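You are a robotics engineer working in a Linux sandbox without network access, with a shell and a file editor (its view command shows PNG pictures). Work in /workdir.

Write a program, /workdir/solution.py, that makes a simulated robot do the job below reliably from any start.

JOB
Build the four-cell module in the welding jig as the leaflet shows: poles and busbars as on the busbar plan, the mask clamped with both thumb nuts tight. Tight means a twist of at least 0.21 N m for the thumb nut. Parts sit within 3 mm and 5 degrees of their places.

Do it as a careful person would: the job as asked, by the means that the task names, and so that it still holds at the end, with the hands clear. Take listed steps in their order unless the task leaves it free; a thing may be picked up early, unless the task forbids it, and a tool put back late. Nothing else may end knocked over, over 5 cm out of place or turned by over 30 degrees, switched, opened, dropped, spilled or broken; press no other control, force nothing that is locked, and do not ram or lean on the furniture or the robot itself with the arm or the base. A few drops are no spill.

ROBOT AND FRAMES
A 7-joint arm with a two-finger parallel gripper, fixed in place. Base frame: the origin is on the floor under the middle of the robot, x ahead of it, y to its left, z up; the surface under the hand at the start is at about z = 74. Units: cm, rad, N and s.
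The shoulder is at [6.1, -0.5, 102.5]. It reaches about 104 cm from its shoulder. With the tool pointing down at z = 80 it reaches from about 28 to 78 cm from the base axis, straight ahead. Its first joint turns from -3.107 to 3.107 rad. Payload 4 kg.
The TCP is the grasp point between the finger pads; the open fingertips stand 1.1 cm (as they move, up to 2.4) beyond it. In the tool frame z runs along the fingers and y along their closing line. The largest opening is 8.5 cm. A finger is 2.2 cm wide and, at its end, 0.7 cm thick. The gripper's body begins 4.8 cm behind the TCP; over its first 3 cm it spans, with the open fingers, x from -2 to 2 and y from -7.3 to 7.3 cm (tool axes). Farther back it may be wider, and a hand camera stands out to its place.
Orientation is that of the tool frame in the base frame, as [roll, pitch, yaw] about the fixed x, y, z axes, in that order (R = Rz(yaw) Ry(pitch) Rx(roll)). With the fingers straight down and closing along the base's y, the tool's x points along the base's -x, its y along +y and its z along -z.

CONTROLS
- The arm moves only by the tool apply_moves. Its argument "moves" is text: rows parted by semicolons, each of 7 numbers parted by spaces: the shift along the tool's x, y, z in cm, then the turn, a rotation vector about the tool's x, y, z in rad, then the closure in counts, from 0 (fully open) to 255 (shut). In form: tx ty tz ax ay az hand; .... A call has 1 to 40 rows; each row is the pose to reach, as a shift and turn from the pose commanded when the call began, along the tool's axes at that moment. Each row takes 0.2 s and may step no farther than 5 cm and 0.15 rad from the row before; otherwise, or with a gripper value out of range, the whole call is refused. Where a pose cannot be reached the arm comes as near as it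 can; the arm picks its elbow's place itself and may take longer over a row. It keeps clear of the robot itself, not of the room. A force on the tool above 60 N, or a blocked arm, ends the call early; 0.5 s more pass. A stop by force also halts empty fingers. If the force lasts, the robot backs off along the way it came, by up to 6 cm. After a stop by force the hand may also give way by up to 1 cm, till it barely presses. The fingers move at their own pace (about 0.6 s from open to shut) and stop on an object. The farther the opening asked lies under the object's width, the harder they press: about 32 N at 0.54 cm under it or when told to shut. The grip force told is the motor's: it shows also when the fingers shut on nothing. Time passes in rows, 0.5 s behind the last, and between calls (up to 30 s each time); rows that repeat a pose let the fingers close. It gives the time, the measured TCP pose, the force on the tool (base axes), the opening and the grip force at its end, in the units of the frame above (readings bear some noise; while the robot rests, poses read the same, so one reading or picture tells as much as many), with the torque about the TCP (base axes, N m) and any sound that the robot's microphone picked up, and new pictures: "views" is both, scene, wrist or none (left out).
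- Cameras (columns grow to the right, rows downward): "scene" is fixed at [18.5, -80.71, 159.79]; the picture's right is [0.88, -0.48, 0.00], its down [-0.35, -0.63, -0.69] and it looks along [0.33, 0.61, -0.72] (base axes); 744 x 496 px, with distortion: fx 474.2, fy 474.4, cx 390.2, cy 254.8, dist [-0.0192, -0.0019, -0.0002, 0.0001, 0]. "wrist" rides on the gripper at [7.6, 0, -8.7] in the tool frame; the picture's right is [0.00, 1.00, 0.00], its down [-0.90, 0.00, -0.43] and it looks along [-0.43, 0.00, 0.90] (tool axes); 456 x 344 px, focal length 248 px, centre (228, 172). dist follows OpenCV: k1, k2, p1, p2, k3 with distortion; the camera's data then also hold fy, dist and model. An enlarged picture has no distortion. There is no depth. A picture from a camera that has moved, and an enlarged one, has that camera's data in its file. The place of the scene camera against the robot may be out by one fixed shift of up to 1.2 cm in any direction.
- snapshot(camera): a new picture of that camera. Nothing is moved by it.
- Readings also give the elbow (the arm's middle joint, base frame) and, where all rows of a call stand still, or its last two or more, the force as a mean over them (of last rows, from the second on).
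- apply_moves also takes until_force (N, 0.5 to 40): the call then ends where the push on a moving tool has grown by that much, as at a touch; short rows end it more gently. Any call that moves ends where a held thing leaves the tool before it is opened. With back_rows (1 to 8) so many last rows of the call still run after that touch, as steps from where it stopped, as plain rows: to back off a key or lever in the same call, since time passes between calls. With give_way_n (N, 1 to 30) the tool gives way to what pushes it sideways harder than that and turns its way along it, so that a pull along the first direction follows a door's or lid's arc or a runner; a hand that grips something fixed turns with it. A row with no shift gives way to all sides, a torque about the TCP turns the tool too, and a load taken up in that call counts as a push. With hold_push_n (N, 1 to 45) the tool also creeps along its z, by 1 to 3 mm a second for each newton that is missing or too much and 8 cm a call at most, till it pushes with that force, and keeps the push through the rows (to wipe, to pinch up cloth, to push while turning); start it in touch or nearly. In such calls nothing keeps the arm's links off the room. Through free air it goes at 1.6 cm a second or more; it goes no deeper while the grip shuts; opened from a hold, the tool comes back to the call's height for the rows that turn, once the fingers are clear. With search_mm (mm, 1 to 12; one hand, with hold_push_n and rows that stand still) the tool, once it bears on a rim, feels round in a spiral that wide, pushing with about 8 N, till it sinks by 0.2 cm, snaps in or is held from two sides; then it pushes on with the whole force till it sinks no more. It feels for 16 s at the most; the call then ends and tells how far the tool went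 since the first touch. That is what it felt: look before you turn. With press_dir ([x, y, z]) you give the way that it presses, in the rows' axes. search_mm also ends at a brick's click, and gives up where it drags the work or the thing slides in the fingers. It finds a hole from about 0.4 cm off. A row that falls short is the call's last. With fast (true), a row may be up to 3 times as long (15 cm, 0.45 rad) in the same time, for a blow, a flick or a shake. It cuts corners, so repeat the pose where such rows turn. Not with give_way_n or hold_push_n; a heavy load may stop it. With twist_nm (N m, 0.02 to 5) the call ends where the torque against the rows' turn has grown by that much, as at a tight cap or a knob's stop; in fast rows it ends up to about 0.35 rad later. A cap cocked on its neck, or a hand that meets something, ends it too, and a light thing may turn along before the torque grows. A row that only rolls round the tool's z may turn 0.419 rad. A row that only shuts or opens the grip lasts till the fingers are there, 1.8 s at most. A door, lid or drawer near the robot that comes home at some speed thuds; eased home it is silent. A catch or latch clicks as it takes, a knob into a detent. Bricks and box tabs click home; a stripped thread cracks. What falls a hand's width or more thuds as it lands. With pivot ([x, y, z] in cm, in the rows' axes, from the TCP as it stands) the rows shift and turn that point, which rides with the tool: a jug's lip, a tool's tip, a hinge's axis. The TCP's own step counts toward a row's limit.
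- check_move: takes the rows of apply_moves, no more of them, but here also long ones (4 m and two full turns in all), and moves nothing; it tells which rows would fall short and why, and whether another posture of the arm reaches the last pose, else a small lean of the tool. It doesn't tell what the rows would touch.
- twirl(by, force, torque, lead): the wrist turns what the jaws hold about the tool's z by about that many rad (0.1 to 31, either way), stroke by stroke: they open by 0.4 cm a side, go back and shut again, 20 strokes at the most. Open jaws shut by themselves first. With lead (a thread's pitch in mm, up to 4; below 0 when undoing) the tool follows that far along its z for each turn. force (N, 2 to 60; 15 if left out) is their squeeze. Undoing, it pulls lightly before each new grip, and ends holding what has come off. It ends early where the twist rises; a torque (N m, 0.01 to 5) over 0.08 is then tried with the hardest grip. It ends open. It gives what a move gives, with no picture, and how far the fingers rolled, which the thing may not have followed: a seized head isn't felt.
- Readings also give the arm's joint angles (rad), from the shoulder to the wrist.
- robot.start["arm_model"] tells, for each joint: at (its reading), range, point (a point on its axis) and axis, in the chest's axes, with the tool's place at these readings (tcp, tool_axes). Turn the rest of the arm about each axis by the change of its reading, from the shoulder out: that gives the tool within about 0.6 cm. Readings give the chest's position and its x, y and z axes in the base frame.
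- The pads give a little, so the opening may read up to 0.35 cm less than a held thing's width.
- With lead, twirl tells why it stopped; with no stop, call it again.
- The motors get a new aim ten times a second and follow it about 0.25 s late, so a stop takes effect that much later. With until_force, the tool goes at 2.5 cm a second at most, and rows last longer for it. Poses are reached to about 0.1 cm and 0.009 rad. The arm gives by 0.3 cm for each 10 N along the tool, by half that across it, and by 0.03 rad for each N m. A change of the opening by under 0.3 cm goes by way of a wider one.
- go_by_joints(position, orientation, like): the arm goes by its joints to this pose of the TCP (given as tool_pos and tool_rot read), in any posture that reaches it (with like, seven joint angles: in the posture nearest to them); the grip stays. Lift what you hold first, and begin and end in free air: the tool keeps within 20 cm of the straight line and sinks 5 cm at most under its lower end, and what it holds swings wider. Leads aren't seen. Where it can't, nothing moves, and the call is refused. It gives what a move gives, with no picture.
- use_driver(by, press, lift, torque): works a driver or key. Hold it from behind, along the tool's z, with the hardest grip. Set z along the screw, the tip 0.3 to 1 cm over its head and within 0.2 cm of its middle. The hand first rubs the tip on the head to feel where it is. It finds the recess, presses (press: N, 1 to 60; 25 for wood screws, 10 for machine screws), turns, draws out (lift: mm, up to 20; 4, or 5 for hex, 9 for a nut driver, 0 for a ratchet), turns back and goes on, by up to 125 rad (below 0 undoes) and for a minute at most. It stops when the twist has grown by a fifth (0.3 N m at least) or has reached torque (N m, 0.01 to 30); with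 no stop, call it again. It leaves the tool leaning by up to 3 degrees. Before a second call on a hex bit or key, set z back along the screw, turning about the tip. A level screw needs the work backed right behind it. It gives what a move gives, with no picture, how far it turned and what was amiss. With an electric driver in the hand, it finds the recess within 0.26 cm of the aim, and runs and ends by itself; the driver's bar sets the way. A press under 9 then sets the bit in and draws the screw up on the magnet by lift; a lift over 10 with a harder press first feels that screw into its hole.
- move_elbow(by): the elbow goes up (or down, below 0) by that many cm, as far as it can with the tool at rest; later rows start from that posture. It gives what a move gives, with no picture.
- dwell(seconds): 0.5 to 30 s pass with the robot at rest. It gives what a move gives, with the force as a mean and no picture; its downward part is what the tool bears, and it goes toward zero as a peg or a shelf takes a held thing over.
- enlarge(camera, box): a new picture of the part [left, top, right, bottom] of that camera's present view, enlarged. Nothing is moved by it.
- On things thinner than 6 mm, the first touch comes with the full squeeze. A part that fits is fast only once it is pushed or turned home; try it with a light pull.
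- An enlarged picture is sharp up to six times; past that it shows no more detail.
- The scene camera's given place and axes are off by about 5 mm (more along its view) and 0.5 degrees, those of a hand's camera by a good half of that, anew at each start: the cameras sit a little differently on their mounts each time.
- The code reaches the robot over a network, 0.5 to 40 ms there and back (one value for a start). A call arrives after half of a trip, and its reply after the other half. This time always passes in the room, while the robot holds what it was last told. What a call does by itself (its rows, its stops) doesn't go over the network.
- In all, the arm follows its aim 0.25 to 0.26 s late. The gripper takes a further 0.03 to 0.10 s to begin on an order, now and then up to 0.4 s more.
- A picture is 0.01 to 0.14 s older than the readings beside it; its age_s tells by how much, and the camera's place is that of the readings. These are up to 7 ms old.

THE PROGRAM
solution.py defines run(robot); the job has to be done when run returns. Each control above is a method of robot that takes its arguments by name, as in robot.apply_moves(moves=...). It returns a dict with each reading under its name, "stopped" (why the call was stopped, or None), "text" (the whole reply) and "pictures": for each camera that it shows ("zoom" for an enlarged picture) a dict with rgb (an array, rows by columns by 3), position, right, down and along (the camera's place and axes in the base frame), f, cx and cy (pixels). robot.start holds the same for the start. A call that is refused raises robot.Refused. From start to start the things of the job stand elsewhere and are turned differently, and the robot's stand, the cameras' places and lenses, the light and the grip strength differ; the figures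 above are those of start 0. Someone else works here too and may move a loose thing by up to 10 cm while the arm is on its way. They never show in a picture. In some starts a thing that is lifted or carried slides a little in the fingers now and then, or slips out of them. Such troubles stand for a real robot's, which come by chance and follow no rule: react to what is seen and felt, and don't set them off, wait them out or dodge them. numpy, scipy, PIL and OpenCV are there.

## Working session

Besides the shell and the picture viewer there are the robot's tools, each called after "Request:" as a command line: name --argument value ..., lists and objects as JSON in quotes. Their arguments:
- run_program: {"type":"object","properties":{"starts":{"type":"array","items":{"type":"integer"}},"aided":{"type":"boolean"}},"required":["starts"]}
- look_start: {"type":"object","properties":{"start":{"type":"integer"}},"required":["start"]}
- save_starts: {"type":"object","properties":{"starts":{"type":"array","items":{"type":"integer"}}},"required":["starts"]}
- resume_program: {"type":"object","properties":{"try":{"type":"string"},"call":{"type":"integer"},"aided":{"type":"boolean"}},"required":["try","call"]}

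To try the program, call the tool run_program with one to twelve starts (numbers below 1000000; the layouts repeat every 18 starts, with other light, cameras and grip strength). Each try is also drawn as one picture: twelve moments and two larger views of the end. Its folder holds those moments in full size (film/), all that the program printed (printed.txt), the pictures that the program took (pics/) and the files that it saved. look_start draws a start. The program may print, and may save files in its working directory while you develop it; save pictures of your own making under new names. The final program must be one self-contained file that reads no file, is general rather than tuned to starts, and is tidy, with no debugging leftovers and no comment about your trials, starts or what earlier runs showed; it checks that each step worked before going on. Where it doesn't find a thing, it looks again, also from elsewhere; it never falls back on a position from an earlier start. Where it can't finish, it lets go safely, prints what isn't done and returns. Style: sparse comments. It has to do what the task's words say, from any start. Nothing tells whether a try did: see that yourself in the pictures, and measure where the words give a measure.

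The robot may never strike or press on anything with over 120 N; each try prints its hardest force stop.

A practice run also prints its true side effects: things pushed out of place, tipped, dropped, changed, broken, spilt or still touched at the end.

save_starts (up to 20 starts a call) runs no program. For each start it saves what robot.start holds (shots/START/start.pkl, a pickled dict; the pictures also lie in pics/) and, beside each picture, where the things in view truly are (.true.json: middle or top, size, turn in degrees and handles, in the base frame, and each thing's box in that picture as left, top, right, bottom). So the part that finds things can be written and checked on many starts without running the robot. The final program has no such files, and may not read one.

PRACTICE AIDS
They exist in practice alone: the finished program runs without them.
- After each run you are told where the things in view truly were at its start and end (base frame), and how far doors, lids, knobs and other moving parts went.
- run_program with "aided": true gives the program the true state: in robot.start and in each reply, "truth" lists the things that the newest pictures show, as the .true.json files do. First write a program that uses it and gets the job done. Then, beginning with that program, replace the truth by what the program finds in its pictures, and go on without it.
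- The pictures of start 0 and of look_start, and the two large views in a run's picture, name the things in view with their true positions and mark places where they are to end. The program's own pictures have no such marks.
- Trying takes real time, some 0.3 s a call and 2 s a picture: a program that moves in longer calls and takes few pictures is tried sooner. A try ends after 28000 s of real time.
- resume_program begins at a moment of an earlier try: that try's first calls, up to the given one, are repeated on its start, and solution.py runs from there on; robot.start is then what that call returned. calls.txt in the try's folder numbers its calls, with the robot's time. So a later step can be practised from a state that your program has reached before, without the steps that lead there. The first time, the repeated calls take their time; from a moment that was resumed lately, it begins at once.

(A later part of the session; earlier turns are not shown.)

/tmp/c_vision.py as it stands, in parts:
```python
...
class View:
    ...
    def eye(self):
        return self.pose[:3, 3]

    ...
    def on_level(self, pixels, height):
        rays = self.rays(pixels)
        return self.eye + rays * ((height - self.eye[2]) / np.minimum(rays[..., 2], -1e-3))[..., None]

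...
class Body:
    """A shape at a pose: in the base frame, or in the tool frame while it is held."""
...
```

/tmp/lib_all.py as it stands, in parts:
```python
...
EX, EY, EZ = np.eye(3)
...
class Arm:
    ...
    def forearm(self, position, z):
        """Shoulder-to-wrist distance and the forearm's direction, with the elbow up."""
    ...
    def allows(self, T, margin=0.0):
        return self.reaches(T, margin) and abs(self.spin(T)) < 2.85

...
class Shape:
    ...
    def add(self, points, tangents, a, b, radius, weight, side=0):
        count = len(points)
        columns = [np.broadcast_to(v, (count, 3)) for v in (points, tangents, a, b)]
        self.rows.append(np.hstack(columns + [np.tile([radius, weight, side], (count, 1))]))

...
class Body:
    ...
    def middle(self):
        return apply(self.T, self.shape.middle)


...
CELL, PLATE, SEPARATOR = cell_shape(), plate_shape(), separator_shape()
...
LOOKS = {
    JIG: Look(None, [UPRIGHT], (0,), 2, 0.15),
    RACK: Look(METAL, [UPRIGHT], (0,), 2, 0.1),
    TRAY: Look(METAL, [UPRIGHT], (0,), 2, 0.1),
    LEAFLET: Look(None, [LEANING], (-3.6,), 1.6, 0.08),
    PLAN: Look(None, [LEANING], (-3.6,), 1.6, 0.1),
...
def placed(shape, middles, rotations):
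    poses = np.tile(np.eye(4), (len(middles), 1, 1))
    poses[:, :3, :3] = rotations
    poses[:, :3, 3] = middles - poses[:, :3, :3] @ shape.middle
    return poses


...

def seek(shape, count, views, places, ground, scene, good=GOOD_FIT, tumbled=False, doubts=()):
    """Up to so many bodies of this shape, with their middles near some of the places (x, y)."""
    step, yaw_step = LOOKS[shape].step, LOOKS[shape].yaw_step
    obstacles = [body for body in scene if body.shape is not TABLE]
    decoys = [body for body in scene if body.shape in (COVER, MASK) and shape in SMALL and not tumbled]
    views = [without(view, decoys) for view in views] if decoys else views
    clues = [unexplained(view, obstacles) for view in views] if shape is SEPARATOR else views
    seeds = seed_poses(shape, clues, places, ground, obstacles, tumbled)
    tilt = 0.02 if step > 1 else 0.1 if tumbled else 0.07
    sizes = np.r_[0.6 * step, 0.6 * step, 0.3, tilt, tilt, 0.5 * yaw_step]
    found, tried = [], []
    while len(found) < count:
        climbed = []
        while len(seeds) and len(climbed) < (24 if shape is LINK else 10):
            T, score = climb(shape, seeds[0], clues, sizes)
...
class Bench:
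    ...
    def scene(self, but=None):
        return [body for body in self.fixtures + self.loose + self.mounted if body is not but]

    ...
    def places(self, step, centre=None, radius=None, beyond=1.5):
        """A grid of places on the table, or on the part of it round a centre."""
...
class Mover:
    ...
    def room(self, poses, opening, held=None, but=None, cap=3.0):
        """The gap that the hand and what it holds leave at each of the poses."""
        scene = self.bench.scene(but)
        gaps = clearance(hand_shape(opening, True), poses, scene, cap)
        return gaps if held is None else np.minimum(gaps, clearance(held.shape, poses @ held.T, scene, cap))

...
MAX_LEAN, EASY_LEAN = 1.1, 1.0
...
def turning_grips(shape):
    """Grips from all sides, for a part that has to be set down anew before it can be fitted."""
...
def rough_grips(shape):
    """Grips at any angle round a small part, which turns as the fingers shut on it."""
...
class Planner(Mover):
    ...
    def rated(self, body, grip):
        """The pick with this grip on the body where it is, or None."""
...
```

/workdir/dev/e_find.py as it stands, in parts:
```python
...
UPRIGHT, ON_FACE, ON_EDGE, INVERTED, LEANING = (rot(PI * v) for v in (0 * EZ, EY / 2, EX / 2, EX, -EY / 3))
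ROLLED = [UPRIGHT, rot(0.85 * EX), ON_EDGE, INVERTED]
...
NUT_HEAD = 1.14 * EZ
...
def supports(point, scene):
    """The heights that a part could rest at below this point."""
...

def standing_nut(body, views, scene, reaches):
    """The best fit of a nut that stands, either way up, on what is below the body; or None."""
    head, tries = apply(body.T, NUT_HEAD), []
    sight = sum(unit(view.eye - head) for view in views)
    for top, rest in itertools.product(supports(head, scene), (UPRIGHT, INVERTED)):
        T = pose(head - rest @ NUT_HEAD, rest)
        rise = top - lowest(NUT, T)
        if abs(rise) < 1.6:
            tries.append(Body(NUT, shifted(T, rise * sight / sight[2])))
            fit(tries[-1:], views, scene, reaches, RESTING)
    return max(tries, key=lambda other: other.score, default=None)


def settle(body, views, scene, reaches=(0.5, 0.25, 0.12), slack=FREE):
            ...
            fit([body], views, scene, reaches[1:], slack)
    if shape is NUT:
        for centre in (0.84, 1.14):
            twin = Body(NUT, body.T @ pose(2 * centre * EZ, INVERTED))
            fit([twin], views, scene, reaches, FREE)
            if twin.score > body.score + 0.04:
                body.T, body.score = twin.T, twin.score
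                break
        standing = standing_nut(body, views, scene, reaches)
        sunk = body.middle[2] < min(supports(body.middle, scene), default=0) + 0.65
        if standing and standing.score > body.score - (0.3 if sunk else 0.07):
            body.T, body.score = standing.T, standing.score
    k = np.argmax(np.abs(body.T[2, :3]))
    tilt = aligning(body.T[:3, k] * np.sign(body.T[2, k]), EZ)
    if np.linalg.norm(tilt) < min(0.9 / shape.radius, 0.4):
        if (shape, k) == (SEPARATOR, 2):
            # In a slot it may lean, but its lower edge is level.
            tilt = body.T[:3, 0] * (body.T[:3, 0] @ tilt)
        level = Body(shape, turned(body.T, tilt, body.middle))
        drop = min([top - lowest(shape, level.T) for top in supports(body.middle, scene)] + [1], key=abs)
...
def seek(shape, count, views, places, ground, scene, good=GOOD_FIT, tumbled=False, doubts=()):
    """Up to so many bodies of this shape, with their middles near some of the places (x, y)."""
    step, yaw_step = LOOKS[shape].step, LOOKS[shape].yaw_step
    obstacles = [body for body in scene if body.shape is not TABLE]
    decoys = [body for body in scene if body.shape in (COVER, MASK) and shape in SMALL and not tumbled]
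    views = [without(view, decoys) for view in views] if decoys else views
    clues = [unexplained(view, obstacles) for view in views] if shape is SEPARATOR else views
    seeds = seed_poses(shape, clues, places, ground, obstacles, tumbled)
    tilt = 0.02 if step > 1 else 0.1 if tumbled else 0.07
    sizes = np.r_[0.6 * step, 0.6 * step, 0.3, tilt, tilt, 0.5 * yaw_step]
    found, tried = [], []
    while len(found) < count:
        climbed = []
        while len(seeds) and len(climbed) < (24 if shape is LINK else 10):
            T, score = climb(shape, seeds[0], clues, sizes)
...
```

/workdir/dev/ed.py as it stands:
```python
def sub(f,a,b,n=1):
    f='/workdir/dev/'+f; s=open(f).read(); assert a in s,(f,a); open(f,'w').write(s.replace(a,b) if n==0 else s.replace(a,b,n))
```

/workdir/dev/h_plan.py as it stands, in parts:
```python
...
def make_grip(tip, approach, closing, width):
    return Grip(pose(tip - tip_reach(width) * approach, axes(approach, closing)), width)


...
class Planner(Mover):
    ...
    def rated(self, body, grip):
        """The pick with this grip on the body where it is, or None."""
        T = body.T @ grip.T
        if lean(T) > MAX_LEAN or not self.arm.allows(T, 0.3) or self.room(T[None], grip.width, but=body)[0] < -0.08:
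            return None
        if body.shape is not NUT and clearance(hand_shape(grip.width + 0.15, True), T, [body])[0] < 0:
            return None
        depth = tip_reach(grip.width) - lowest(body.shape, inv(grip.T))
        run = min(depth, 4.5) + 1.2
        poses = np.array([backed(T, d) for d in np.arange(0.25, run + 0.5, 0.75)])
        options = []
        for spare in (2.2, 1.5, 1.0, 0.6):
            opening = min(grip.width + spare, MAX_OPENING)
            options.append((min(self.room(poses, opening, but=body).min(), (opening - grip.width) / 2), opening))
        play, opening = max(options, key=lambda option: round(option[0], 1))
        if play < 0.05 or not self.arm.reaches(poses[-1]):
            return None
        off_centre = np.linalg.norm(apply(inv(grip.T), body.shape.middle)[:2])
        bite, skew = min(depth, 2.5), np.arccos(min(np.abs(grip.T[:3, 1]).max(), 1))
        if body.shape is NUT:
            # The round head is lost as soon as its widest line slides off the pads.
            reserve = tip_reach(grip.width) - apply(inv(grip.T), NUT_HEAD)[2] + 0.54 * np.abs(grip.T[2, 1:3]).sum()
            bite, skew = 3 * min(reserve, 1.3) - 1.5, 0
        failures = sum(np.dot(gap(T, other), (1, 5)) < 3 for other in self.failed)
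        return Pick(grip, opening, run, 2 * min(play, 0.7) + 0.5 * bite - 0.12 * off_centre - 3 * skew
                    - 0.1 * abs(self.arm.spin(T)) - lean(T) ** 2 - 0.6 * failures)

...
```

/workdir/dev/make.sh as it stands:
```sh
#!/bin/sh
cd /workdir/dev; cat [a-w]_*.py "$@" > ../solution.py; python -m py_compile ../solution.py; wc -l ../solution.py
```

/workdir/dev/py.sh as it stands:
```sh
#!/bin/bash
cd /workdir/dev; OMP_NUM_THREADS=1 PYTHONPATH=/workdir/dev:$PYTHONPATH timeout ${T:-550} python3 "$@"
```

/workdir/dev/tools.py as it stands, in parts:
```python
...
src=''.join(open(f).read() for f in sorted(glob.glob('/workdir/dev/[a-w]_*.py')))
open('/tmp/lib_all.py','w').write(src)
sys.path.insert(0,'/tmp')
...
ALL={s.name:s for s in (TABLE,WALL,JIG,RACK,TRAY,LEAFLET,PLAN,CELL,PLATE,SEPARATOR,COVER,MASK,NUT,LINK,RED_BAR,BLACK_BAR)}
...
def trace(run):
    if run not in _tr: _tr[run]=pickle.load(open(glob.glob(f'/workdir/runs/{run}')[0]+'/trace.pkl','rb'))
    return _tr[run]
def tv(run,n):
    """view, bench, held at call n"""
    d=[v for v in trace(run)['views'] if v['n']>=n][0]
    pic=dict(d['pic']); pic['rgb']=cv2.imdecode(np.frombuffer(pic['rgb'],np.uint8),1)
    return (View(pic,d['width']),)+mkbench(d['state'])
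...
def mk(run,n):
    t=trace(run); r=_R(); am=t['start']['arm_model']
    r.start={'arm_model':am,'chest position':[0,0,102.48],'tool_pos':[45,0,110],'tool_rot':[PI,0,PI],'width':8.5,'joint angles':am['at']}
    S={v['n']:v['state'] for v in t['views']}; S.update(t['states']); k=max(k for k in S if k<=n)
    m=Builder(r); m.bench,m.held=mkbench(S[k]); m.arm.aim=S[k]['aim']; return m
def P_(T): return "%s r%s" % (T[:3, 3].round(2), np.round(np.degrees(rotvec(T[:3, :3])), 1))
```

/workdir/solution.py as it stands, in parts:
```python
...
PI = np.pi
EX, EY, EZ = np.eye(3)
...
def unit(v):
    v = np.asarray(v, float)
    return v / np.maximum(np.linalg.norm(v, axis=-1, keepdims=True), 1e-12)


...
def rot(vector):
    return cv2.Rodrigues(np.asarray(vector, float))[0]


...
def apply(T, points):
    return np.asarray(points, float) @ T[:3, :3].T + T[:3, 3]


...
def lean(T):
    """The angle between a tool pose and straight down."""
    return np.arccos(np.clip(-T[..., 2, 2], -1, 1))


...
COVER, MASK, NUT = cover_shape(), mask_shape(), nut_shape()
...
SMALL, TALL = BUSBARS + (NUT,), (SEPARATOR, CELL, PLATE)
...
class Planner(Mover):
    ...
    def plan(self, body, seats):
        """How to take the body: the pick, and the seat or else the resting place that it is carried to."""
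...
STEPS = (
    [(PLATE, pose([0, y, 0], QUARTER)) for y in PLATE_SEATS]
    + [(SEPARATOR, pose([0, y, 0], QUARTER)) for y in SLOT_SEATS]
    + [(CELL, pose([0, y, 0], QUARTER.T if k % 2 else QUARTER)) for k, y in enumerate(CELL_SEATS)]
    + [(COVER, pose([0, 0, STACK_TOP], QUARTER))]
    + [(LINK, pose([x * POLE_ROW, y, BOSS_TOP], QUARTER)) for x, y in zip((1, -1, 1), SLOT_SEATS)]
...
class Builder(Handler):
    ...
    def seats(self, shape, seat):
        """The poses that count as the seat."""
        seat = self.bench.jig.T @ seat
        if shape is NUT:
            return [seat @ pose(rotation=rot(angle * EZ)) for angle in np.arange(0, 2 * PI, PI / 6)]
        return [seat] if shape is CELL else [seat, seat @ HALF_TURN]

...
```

View /tmp/a.png

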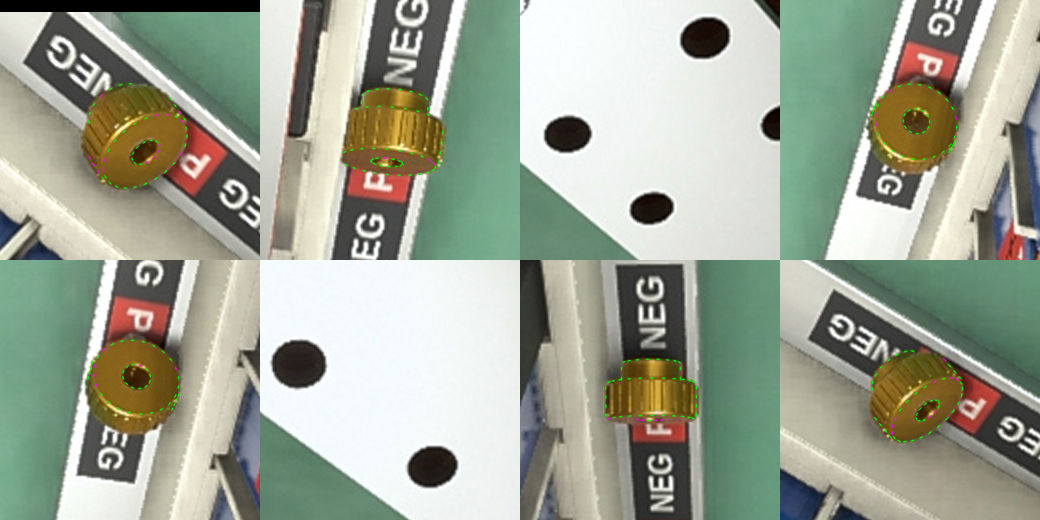

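```bash
cd /workdir/dev; cat > /tmp/q7.py <<'E'
from tools import *
import time,re,sys
# every look_again with a missing small part, old against occlusion-aware search
src=open('/tmp/lib_all.py').read()
i=src.index('def seek('); j=src.index('\n\n\n',i)
ns_=dict(lib_all.__dict__); exec(src[i:j].replace('if shape is SEPARATOR else views','if True else views'),ns_); seek2=ns_['seek']
for R in sys.argv[1:]:
    L=open(f'/workdir/runs/{R}/trace.txt').read().split('\n')
    done=set()
    for l in L:
        m=re.match(r" *\S+ #(\d+) +seek (thumb nut|link busbar|red end busbar|black end busbar) 1 (\d+) (tumbled)? ?\['\[(.*?)\] r\[(.*?)\] (\S+)'",l)
        if not m or int(m[3])>3000: continue
        n=int(m[1]); shape=ALL[m[2]]; p=np.array(m[5].split(),float)
        key=tuple((p[:2]/4).round())
        if key in done and float(m[7])>0.55: continue
        done.add(key)
        ns=[v['n'] for v in trace(R)['views'] if n-17<v['n']<=n][1::2]
        vs=[tv(R,k)[0] for k in ns]; v,B,h=tv(R,ns[-1]); sc=[b for b in B.scene() if b.shape is not shape or np.linalg.norm(b.middle-p)>4]
        out=[]
        for f in (seek,seek2):
            t=time.time()
            for tum in (False,True):
                r=f(shape,1,vs,B.places(LOOKS[shape].step,p,9,4),B.ground,sc,0.42+.05*tum,tum)
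                if r: break
            out.append('%s %s %.2f %d %.0fs'%(r[0].middle.round(1),r[0].T[:3,2].round(1),r[0].score,tum,time.time()-t) if r else 'none')
        print(R,n,shape.name[:5],*out,sep=' | ',flush=True)
E
(./py.sh /tmp/q7.py 036_start166 036_start162 036_start157 036_start156 036_start165 > /tmp/o1 2>&1 &) ; ./py.sh /tmp/q7.py 036_start158 036_start159 036_start160 036_start161 036_start163 035_start162 035_start166 > /tmp/o2 2>&1; sleep 5; cat /tmp/o1 /tmp/o2
```

```text
036_start166 | 57 | red e | [ 38.5 -39.   76.3] [-0. -0.  1.] 0.65 0 2s | [ 38.5 -39.   76.3] [-0. -0.  1.] 0.65 0 2s
036_start166 | 57 | black | [ 38.5 -46.4  76.3] [-0. -0.  1.] 0.56 0 1s | [ 38.6 -46.4  76.3] [-0. -0.  1.] 0.56 0 2s
036_start166 | 460 | link  | [ 43.7 -39.1  76.3] [ 0. -0.  1.] 0.66 0 3s | [ 43.7 -39.1  76.3] [ 0. -0.  1.] 0.67 0 4s
036_start166 | 674 | thumb | [ 45.7 -18.5  76. ] [-0. -0.  1.] 0.47 0 2s | [ 45.6 -18.5  76.6] [ 0.5  0.6 -0.6] 0.56 0 3s
036_start166 | 818 | thumb | [ 45.6 -17.4  76.1] [-0.8  0.5 -0.2] 0.48 0 1s | [ 45.5 -17.4  76. ] [-0.9  0.3 -0.2] 0.49 0 2s
036_start166 | 1095 | thumb | [ 45.8 -18.5  76.1] [-0.1  0.7  0.7] 0.62 0 1s | [ 45.7 -18.5  76.2] [-0.   0.8  0.6] 0.66 0 2s
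036_start162 | 57 | red e | [ 48.5 -29.   76.3] [-0.  0.  1.] 0.76 0 1s | [ 48.5 -29.   76.3] [-0.  0.  1.] 0.76 0 2s
036_start162 | 57 | black | [ 48.5 -36.5  76.3] [-0. -0.  1.] 0.66 0 1s | [ 48.5 -36.5  76.3] [-0. -0.  1.] 0.66 0 2s
036_start162 | 598 | link  | [ 67.1 -17.   74.6] [-0.3 -0.3 -0.9] 0.65 1 6s | [ 67.1 -17.   74.6] [-0.3 -0.3 -0.9] 0.65 1 7s
036_start157 | 57 | red e | [ 43.5 -39.1  76.3] [-0.  0.  1.] 0.72 0 1s | [ 43.5 -39.1  76.3] [-0.  0.  1.] 0.72 0 2s
036_start157 | 57 | black | [ 43.5 -46.5  76.3] [-0. -0.  1.] 0.68 0 1s | [ 43.5 -46.5  76.3] [-0. -0.  1.] 0.68 0 2s
036_start157 | 556 | black | [ 48.7 -38.9  76.3] [ 0. -0.  1.] 0.69 0 2s | [ 48.7 -38.9  76.3] [ 0. -0.  1.] 0.69 0 3s
036_start157 | 637 | thumb | [ 47.9 -17.8  75. ] [-0.3 -0.   1. ] 0.71 0 2s | [ 47.9 -17.8  75. ] [-0.3 -0.   1. ] 0.70 0 2s
036_start157 | 734 | thumb | [ 54.6 -33.2  75.1] [0.  0.8 0.6] 0.73 0 2s | [ 54.6 -33.2  75.1] [0.  0.8 0.6] 0.74 0 3s
036_start157 | 941 | thumb | [ 87.8 -37.7  75.3] [ 0.3 -1.   0. ] 0.58 0 1s | [ 87.8 -37.7  75.3] [ 0.3 -1.   0. ] 0.57 0 2s
036_start156 | 57 | red e | [ 37.1 -24.   75.8] [-0.8 -0.   0.6] 0.72 0 1s | [ 37.1 -24.   75.8] [-0.8 -0.   0.6] 0.72 0 2s
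036_start156 | 57 | black | [ 38.6 -31.5  76.3] [-0. -0.  1.] 0.58 0 1s | [ 38.6 -31.5  76.3] [-0. -0.  1.] 0.58 0 2s
036_start156 | 580 | black | [ 48.2 -22.9  75.7] [0. 1. 0.] 0.74 0 3s | [ 48.2 -22.9  75.7] [0. 1. 0.] 0.74 0 3s
036_start156 | 684 | thumb | [ 53.5 -41.4  75.6] [0. 0. 1.] 0.68 0 2s | [ 53.5 -41.4  75.6] [0. 0. 1.] 0.68 0 3s
036_start156 | 734 | thumb | [ 55.5 -16.1  74.8] [-0. -0.  1.] 0.72 0 1s | [ 55.5 -16.1  74.8] [-0. -0.  1.] 0.72 0 2s
036_start165 | 57 | red e | [ 43.5 -39.   76.3] [-0.  0.  1.] 0.68 0 1s | [ 43.5 -39.   76.3] [-0.  0.  1.] 0.68 0 2s
036_start165 | 57 | black | [ 43.5 -46.5  76.3] [-0. -0.  1.] 0.55 0 1s | [ 43.5 -46.5  76.3] [-0. -0.  1.] 0.55 0 2s
036_start165 | 417 | link  | none | none
036_start165 | 517 | link  | [ 51.4 -32.   74.9] [ 0. -1. -0.] 0.54 0 3s | [ 51.4 -32.   74.9] [ 0. -1. -0.] 0.54 0 4s
036_start165 | 613 | link  | [ 50.  -46.1  75.8] [ 0.8 -0.   0.6] 0.57 0 3s | [ 50.  -46.1  75.8] [ 0.8 -0.   0.6] 0.57 0 4s
036_start165 | 951 | thumb | none | none
036_start165 | 987 | thumb | [ 56.9 -10.9  89.6] [-0.  0.  1.] 0.80 1 2s | [ 56.9 -10.9  89.6] [-0.  0.  1.] 0.80 1 4s
036_start165 | 1017 | thumb | [ 55.1 -17.1  90. ] [-1.   0.1  0. ] 0.78 1 1s | [ 55.1 -17.1  90. ] [-1.   0.1  0. ] 0.78 1 3s
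036_start158 | 57 | red e | [ 33.5 -24.1  76.5] [-0.1  0.   1. ] 0.76 0 2s | [ 33.5 -24.1  76.5] [-0.1  0.   1. ] 0.76 0 2s
036_start158 | 57 | black | [ 33.5 -31.5  76.3] [-0. -0.  1.] 0.63 0 2s | [ 33.5 -31.5  76.3] [-0. -0.  1.] 0.63 0 2s
036_start158 | 581 | red e | [34.6 -5.9 74.5] [-0. -0.  1.] 0.61 0 2s | [34.7 -5.9 74.5] [-0. -0.  1.] 0.62 0 4s
036_start158 | 622 | red e | [63.2 -0.4 74.5] [0. 0. 1.] 0.71 0 2s | [63.2 -0.4 74.5] [0. 0. 1.] 0.71 0 3s
036_start158 | 827 | thumb | [ 77.6 -16.5  74.8] [ 0. -0.  1.] 0.66 0 1s | [ 77.6 -16.5  74.8] [ 0. -0.  1.] 0.67 0 2s
036_start158 | 967 | thumb | [ 77.5 -16.5  74.8] [0. 0. 1.] 0.65 0 1s | [ 77.5 -16.5  74.8] [0. 0. 1.] 0.65 0 2s
036_start159 | 57 | red e | [ 43.6 -34.   76.3] [-0.  0.  1.] 0.73 0 1s | [ 43.6 -34.   76.3] [-0.  0.  1.] 0.73 0 2s
036_start159 | 57 | black | [ 43.5 -41.5  76.3] [-0. -0.  1.] 0.69 0 1s | [ 43.5 -41.5  76.3] [-0. -0.  1.] 0.68 0 2s
036_start159 | 460 | link  | [ 61.  -27.4  75.6] [ 0. -0.  1.] 0.59 1 6s | [ 61.  -27.4  75.6] [ 0. -0.  1.] 0.59 0 4s
036_start159 | 695 | link  | [ 71.7 -14.5  74.5] [-0. -0. -1.] 0.66 0 2s | [ 71.7 -14.5  74.5] [-0. -0. -1.] 0.66 0 3s
036_start159 | 813 | black | [ 47.  -37.5  75.3] [ 0. -0.  1.] 0.61 0 2s | [ 47.  -37.5  75.3] [ 0. -0.  1.] 0.61 0 3s
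036_start160 | 57 | red e | [ 46.8 -25.1  75.8] [-0.7 -0.1  0.7] 0.74 0 1s | [ 46.8 -25.1  75.8] [-0.7 -0.1  0.7] 0.74 0 2s
036_start160 | 57 | black | [ 46.6 -32.   75.3] [-0. -0.  1.] 0.56 0 1s | [ 46.6 -32.   75.3] [-0. -0.  1.] 0.56 0 2s
036_start160 | 557 | red e | [55.6 -2.  75.7] [-0.2 -0.1  1. ] 0.44 0 3s | none
036_start160 | 683 | red e | [56.1 -3.8 77.5] [ 0.2 -0.1  1. ] 0.52 0 2s | [56.2 -5.1 76.9] [ 1.  -0.  -0.2] 0.46 0 2s
036_start160 | 890 | red e | none | none
036_start160 | 924 | red e | [62.  -9.3 88.8] [-0.8  0.1 -0.6] 0.49 1 5s | none
036_start160 | 944 | red e | [55.3  1.6 76.9] [-0.3  0.1  1. ] 0.49 0 2s | [55.6 -1.9 75.7] [-0. -0.  1.] 0.44 0 3s
036_start161 | 57 | red e | [ 32.1 -39.3  75.9] [-0.8  0.   0.7] 0.77 0 1s | [ 32.1 -39.3  75.9] [-0.8  0.   0.7] 0.77 0 2s
036_start161 | 57 | black | [ 33.5 -46.5  76.3] [-0. -0.  1.] 0.58 0 1s | [ 33.5 -46.5  76.3] [-0. -0.  1.] 0.58 0 2s
036_start161 | 516 | link  | [ 41.3 -44.1  75.3] [-0.  0.  1.] 0.58 0 3s | [ 41.3 -44.1  75.3] [-0. -0.  1.] 0.58 0 4s
036_start161 | 588 | link  | [ 45.2 -40.9  76.3] [ 0. -0.  1.] 0.67 0 3s | [ 45.2 -40.9  76.3] [ 0. -0.  1.] 0.67 0 4s
036_start161 | 748 | thumb | [ 48.3 -15.5  89.6] [-0. -0. -1.] 0.77 1 2s | [ 48.3 -15.5  89.6] [-0. -0. -1.] 0.76 1 4s
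036_start163 | 57 | red e | [ 48.5 -34.   76.3] [-0.  0.  1.] 0.72 0 1s | [ 48.5 -34.   76.3] [-0.  0.  1.] 0.72 0 2s
036_start163 | 57 | black | [ 48.5 -41.4  76.3] [-0. -0.  1.] 0.63 0 1s | [ 48.5 -41.4  76.3] [-0. -0.  1.] 0.63 0 2s
036_start163 | 414 | link  | [ 56.2 -46.2  75.3] [ 0. -0.  1.] 0.61 0 3s | [ 56.2 -46.2  75.3] [ 0. -0.  1.] 0.61 0 4s
036_start163 | 529 | red e | [55.7 -6.6 75.5] [-0.1  0.   1. ] 0.58 0 2s | none
036_start163 | 563 | red e | [55.7 -6.8 75.5] [-0.1  0.   1. ] 0.48 0 3s | [ 55.6 -13.2  75.7] [-0.  0.  1.] 0.47 0 3s
036_start163 | 641 | red e | [ 46.5 -20.4  74.8] [-0.9  0.3 -0. ] 0.73 0 3s | [ 46.5 -20.4  74.8] [-0.9  0.3 -0. ] 0.73 0 3s
036_start163 | 809 | thumb | [ 55.2 -26.4  74.8] [-0. -0.  1.] 0.72 0 1s | [ 55.2 -26.4  74.8] [-0. -0.  1.] 0.72 0 2s
036_start163 | 854 | thumb | [ 41.8 -13.5  75.8] [ 0.  0. -1.] 0.71 0 1s | [ 41.8 -13.5  75.8] [ 0.  0. -1.] 0.71 0 1s
036_start163 | 974 | thumb | [ 42.4 -27.2  74.8] [-0. -0. -1.] 0.73 0 1s | [ 42.4 -27.2  74.8] [-0. -0. -1.] 0.73 0 2s
035_start162 | 57 | red e | [ 48.5 -29.   76.3] [-0.  0.  1.] 0.75 0 1s | [ 48.5 -29.   76.3] [-0.  0.  1.] 0.75 0 2s
035_start162 | 57 | black | [ 48.5 -36.5  76.3] [ 0. -0.  1.] 0.66 0 1s | [ 48.5 -36.5  76.3] [ 0. -0.  1.] 0.66 0 2s
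035_start162 | 665 | link  | [ 59.4 -23.   74.5] [-0. -0. -1.] 0.62 0 2s | [ 59.4 -23.   74.5] [-0. -0. -1.] 0.62 0 3s
035_start162 | 893 | thumb | [ 50.3 -53.3  74.8] [ 0.  0. -1.] 0.71 0 1s | [ 50.3 -53.3  74.8] [ 0.  0. -1.] 0.71 0 2s
035_start162 | 977 | thumb | [ 50.3 -53.3  74.8] [ 0.  0. -1.] 0.70 0 1s | [ 50.3 -53.3  74.8] [ 0.  0. -1.] 0.70 0 2s
035_start162 | 1017 | thumb | [ 50.3 -53.3  74.8] [ 0.  0. -1.] 0.69 0 1s | [ 50.3 -53.3  74.8] [ 0.  0. -1.] 0.69 0 2s
035_start162 | 1098 | thumb | [48.6 -6.5 74.8] [ 0. -0. -1.] 0.68 0 1s | [48.6 -6.5 74.8] [ 0. -0. -1.] 0.68 0 2s
035_start166 | 57 | red e | [ 38.6 -39.   76.3] [-0.  0.  1.] 0.67 0 1s | [ 38.6 -39.   76.3] [-0.  0.  1.] 0.67 0 2s
035_start166 | 57 | black | [ 38.5 -46.4  76.3] [-0. -0.  1.] 0.59 0 1s | [ 38.5 -46.4  76.3] [-0. -0.  1.] 0.59 0 2s
035_start166 | 697 | thumb | [ 80.2 -26.3  74.8] [ 0. -0. -1.] 0.75 0 1s | [ 80.2 -26.3  74.8] [ 0. -0. -1.] 0.75 0 2s
035_start166 | 837 | thumb | [ 80.1 -26.3  74.8] [-0. -0. -1.] 0.67 0 1s | [ 80.1 -26.3  74.8] [-0. -0. -1.] 0.67 0 2s
```

```bash
cd /workdir/dev; cat > /tmp/e1.py <<'E'
from ed import sub
sub('e_find.py', "for view in views] if shape is SEPARATOR else views", "for view in views] if shape is SEPARATOR or shape in SMALL else views")
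sub('e_find.py', '''def standing_nut(body, views, scene, reaches):
    """The best fit of a nut that stands, either way up, on what is below the body; or None."""
    head, tries = apply(body.T, NUT_HEAD), []
    sight = sum(unit(view.eye - head) for view in views)
    for top, rest in itertools.product(supports(head, scene), (UPRIGHT, INVERTED)):
''', '''def resting_nut(body, views, scene, reaches):
    """The best fit of a nut that rests on what is below the body; or None."""
    head, tries, ways = apply(body.T, NUT_HEAD), [], [UPRIGHT, INVERTED]
    sight = sum(unit(view.eye - head) for view in views)
    if 0.3 < body.score < 0.62:
        ways += [rot(k * PI / 4 * EZ) @ rest for k in range(8) for rest in ROLLED[1:3]]
    for top, rest in itertools.product(supports(head, scene), ways):
''')
sub('e_find.py', '''        standing = standing_nut(body, views, scene, reaches)''', '''        resting = resting_nut(body, views, scene, reaches)''')
sub('e_find.py', '''        if standing and standing.score > body.score - (0.3 if sunk else 0.07):
            body.T, body.score = standing.T, standing.score''', '''        if resting and resting.score > body.score - (0.3 if sunk else 0.07):
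            body.T, body.score = resting.T, resting.score''')
E
PYTHONPATH=/workdir/dev:$PYTHONPATH python /tmp/e1.py
cat > /tmp/q6.py <<'E'
from tools import *
import time
R='036_start166'
for lo,hi in ((655,674),(821,838),(800,818),(1078,1095)):
    ns=[v['n'] for v in trace(R)['views'] if lo<v['n']<=hi][1::2]
    vs=[tv(R,n)[0] for n in ns]; v,B,h=tv(R,ns[-1]); sc=[b for b in B.scene() if b.shape is not NUT or np.linalg.norm(b.middle-[45.6,-18.6,76.4])>4]
    t=time.time(); r=seek(NUT,1,vs,B.places(0.7,np.array([45.,-18,0]),14,4),B.ground,sc,0.42,False)
    print([(b.middle,b.T[:3,2],b.score) for b in r],time.time()-t)
m=mk(R,1095); m.bench.loose=[r[0]]
try:
    p=m.plan(r[0],m.seats(*STEPS[17])); print(p[0].grip.width,p[0].merit,lean(r[0].T@p[0].grip.T),P_(p[1]))
except Trouble as e: print(e)
# ordinary case: the nuts in the first survey
for R in ('036_start166','036_start157','036_start160','035_start163'):
    ns=[v['n'] for v in trace(R)['views']][:10]
    vs=[tv(R,n)[0] for n in ns]; m=mk(R,70); B=m.bench
    t=time.time(); r=seek(NUT,2,vs,B.places(0.7),B.ground,[b for b in B.scene() if b.shape not in SMALL and b.shape is not SEPARATOR])
    print(R,[(b.middle.round(1),b.T[2,2].round(2),round(b.score,2)) for b in r],'%.0fs'%(time.time()-t),[(b.middle.round(1),round(b.score,2)) for b in B.loose if b.shape is NUT])
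E
./py.sh /tmp/q6.py & 
./make.sh; cd ..; awk 'length>130' solution.py | wc -l; awk '{ if (length>m) m=length } END {print m}' solution.py; python - <<'E'
import re,ast,collections
s=open('/workdir/solution.py').read(); t=ast.parse(s)
names=[n.name for n in ast.walk(t) if isinstance(n,(ast.FunctionDef,ast.ClassDef))]+[x.id for n in t.body if isinstance(n,ast.Assign) for tt in n.targets for x in ast.walk(tt) if isinstance(x,ast.Name)]
print([n for n in names if len(re.findall(r'\b'+n+r'\b',s))<2])
print(re.findall(r'.*(?:open\(|pickle|truth|print\().*',s))
E
wait
```

```text
2748 ../solution.py
2
133
['on_level']
['                print("Setback: %s." % setback)', '                print("Setback: %s." % setback)', '        print("The module is built and both thumb nuts are tight.")', '        print("Not done:", ", ".join(["fitting %d x %s" % (count, name) for name, count in left.items()]']
[(array([ 45.683, -18.495,  76.338]), array([0.005, 0.751, 0.66 ]), np.float64(0.5575151337436747))] 5.104917526245117
[(array([ 45.651, -18.502,  76.338]), array([-0.006,  0.751,  0.66 ]), np.float64(0.6064981692569145))] 4.707533836364746
[(array([ 45.814, -18.455,  76.339]), array([-0.507, -0.554,  0.66 ]), np.float64(0.4308283670445852))] 3.407034158706665
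[(array([ 45.741, -18.464,  76.22 ]), array([-0.043,  0.78 ,  0.624]), np.float64(0.6582517720445982))] 2.645327568054199
the thumb nut cannot be gripped where it is
036_start166 [(array([ 42.5, -63.3,  74.8]), np.float64(1.0), np.float64(0.64)), (array([ 38.1, -28.6,  74.8]), np.float64(1.0), np.float64(0.61))] 8s [(array([ 42.5, -63.3,  74.8]), np.float64(0.65)), (array([ 38.1, -28.6,  74.8]), np.float64(0.62))]
036_start157 [(array([ 43.6, -26.4,  74.8]), np.float64(1.0), np.float64(0.69)), (array([ 66.9, -33.7,  74.8]), np.float64(1.0), np.float64(0.65))] 9s [(array([ 43.6, -26.4,  74.8]), np.float64(0.7)), (array([ 66.9, -33.7,  74.8]), np.float64(0.65))]
036_start160 [(array([ 41.9, -25.7,  74.8]), np.float64(1.0), np.float64(0.67)), (array([ 73.5, -20.7,  74.8]), np.float64(1.0), np.float64(0.65))] 9s [(array([ 41.9, -25.7,  74.8]), np.float64(0.68)), (array([ 73.5, -20.7,  74.8]), np.float64(0.66))]
035_start163 [(array([ 41.4, -53.5,  74.8]), np.float64(1.0), np.float64(0.75)), (array([ 42.6, -47.1,  74.8]), np.float64(1.0), np.float64(0.75))] 8s [(array([ 41.4, -53.5,  74.8]), np.float64(0.76)), (array([ 42.6, -47.1,  74.8]), np.float64(0.7))]
```

```bash
cd /workdir/dev; grep -n "def on_level" -B1 -A6 c_vision.py; awk 'length>130 {print FILENAME": "$0}' [a-w]_*.py | grep -v "^tools\|^plan_all\|^find_all"; sed -n 1,32p d_shapes.py; cat > /tmp/q6.py <<'E'
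from tools import *
R='036_start166'
m=mk(R,1095); b=Body(NUT,placed(NUT,np.array([[45.69,-18.5,76.3]]),rot(-0.91*EX))[0]); m.bench.loose=[b]
for G in (turning_grips(NUT),rough_grips(NUT)):
    c=collections.Counter(); best=[]
    for g in G:
        T=b.T@g.T
        if lean(T)>MAX_LEAN: c['lean']+=1; continue
        r=m.room(T[None],g.width,but=b)[0]
        if r<-0.08: c['room']+=1; continue
        if not m.arm.allows(T,0.3): c['reach']+=1; best.append((T[:3,2].round(2).tolist(),round(m.arm.forearm(T[:3,3],T[:3,2])[0],1),round(float(np.arccos(m.arm.forearm(T[:3,3],T[:3,2])[1]@T[:3,2])),2))); continue
        c['ok' if m.rated(b,g) else 'play']+=1
    print(c,best[:8])
E
./py.sh /tmp/q6.py
```

```text
36-
37:    def on_level(self, pixels, height):
38-        rays = self.rays(pixels)
39-        return self.eye + rays * ((height - self.eye[2]) / np.minimum(rays[..., 2], -1e-3))[..., None]
40-
41-    def inside(self, pixels, border=2):
42-        return np.all((pixels >= border) & (pixels <= self.size - 1 - border), axis=-1)
43-
h_plan.py: FACE_GRIPS = [make_grip(height * EZ + (0.15 - 1.1 * abs(np.sin(slant))) * face, np.cos(slant) * face + np.sin(slant) * EZ, side, 6.2)
h_plan.py:             for spot, tilt, way, spin in itertools.product(spots, (0.01, 0.3, 0.7), ways + [-unit(shift)], np.arange(-3, 4) * 0.78):


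# ---------------------------------------------------------------- the things

GREEN, BLUE, RED, BLACK, CREAM, ORANGE, METAL, BRASS, COPPER, WHITE, HOLE, DARK, SHINY, EDGY, OPEN = range(15)
CELL_SEATS = (4.62, 1.54, -1.54, -4.62)
PLATE_SEATS = (7.22, -7.22)
SLOT_SEATS = (3.08, 0.0, -3.08)
POST_SEATS = (10.76, -10.76)
POLE_ROW = 1.6
RIB_TOP, WALL_TOP, STACK_TOP, BOSS_TOP, PIN_TOP, STUD_TOP = 2.2, 4.44, 11.0, 11.4, 12.0, 14.95


@functools.cache
def gripper_shape(opening, whole):
    s = Shape("hand")
    tip, y = tip_reach(opening), opening / 2
    for k in (1, -1):
        s.block([-1.1, k * y, tip - 3.8], [1.1, k * (y + 0.7), tip])
        s.block([-0.8, k * y, tip - 3.8], [0.8, k * (y + 1.4), tip - 0.7])
        s.block([-1.6, k * (y + 0.2), tip - 7], [1.6, k * (y + 3.0), tip - 3.8])
    span = 6.3 + 0.14 * opening
    s.block([-2, -span, -9.6], [2, span, -4.8])
    if whole:
        s.block([-3.8, -4.2, -20], [3.8, 4.2, -7.8])
        s.block([-5.7, -1.6, -12.4], [-3.7, 1.6, -8.5])
        s.block([3.7, -1.5, -13.3], [9.8, 1.5, -8.2])
        s.block([0, -4.6, -17.3], [7.7, 4.6, -13.3])
        s.block([-4.8, -4.8, -36], [4.8, 4.8, -20])
    return s.done()


Counter({'lean': 2328, 'room': 999, 'play': 1}) []
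Counter({'lean': 5445, 'room': 2045, 'reach': 10}) [([0.37, -0.09, -0.93], np.float64(32.1), 0.15), ([0.67, -0.06, -0.74], np.float64(24.2), 0.91), ([0.7, 0.15, -0.7], np.float64(29.2), 0.82), ([0.71, -0.11, -0.7], np.float64(22.5), 1.09), ([0.55, -0.08, -0.83], np.float64(26.9), 0.58), ([0.62, 0.02, -0.78], np.float64(27.3), 0.7), ([0.62, 0.02, -0.78], np.float64(27.2), 0.69), ([0.86, 0.24, -0.46], np.float64(30.9), 1.15)]
```

```bash
cd /workdir/dev; cat > /tmp/e1.py <<'E'
from ed import sub
sub('c_vision.py', '''    def on_level(self, pixels, height):
        rays = self.rays(pixels)
        return self.eye + rays * ((height - self.eye[2]) / np.minimum(rays[..., 2], -1e-3))[..., None]

''', '')
sub('h_plan.py', '''FACE_GRIPS = [make_grip(height * EZ + (0.15 - 1.1 * abs(np.sin(slant))) * face, np.cos(slant) * face + np.sin(slant) * EZ, side, 6.2)
              for face in (EX, -EX) for side in (EY, -EY) for slant in np.arange(-5, 6) * 0.19 for height in (2.9, 4.9, 6.9)]''',
'''FACE_GRIPS = [make_grip(height * EZ + (0.15 - 1.1 * abs(np.sin(slant))) * face,
                        np.cos(slant) * face + np.sin(slant) * EZ, side, 6.2)
              for face in (EX, -EX) for side in (EY, -EY) for slant in np.arange(-5, 6) * 0.19 for height in (2.9, 4.9, 6.9)]''')
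sub('h_plan.py', '''            options = []
            for spot, tilt, way, spin in itertools.product(spots, (0.01, 0.3, 0.7), ways + [-unit(shift)], np.arange(-3, 4) * 0.78):''',
'''            options, spins = [], np.arange(-3, 4) * 0.78
            for spot, tilt, way, spin in itertools.product(spots, (0.01, 0.3, 0.7), ways + [-unit(shift)], spins):''')
E
PYTHONPATH=/workdir/dev:$PYTHONPATH python /tmp/e1.py; ./make.sh; mkdir -p old/v14; cp [a-w]_*.py old/v14/; tail -15 ../solution.py
```

```text
2745 ../solution.py
                return
            except Trouble as setback:
                print("Setback: %s." % setback)


def run(robot):
    builder = Builder(robot)
    builder.build()
    builder.withdraw()
    if builder.clamped:
        print("The module is built and both thumb nuts are tight.")
    else:
        left = collections.Counter(STEPS[step][0].name for step in builder.pending())
        print("Not done:", ", ".join(["fitting %d x %s" % (count, name) for name, count in left.items()]
                                     + ["tightening the thumb nuts"]))
```

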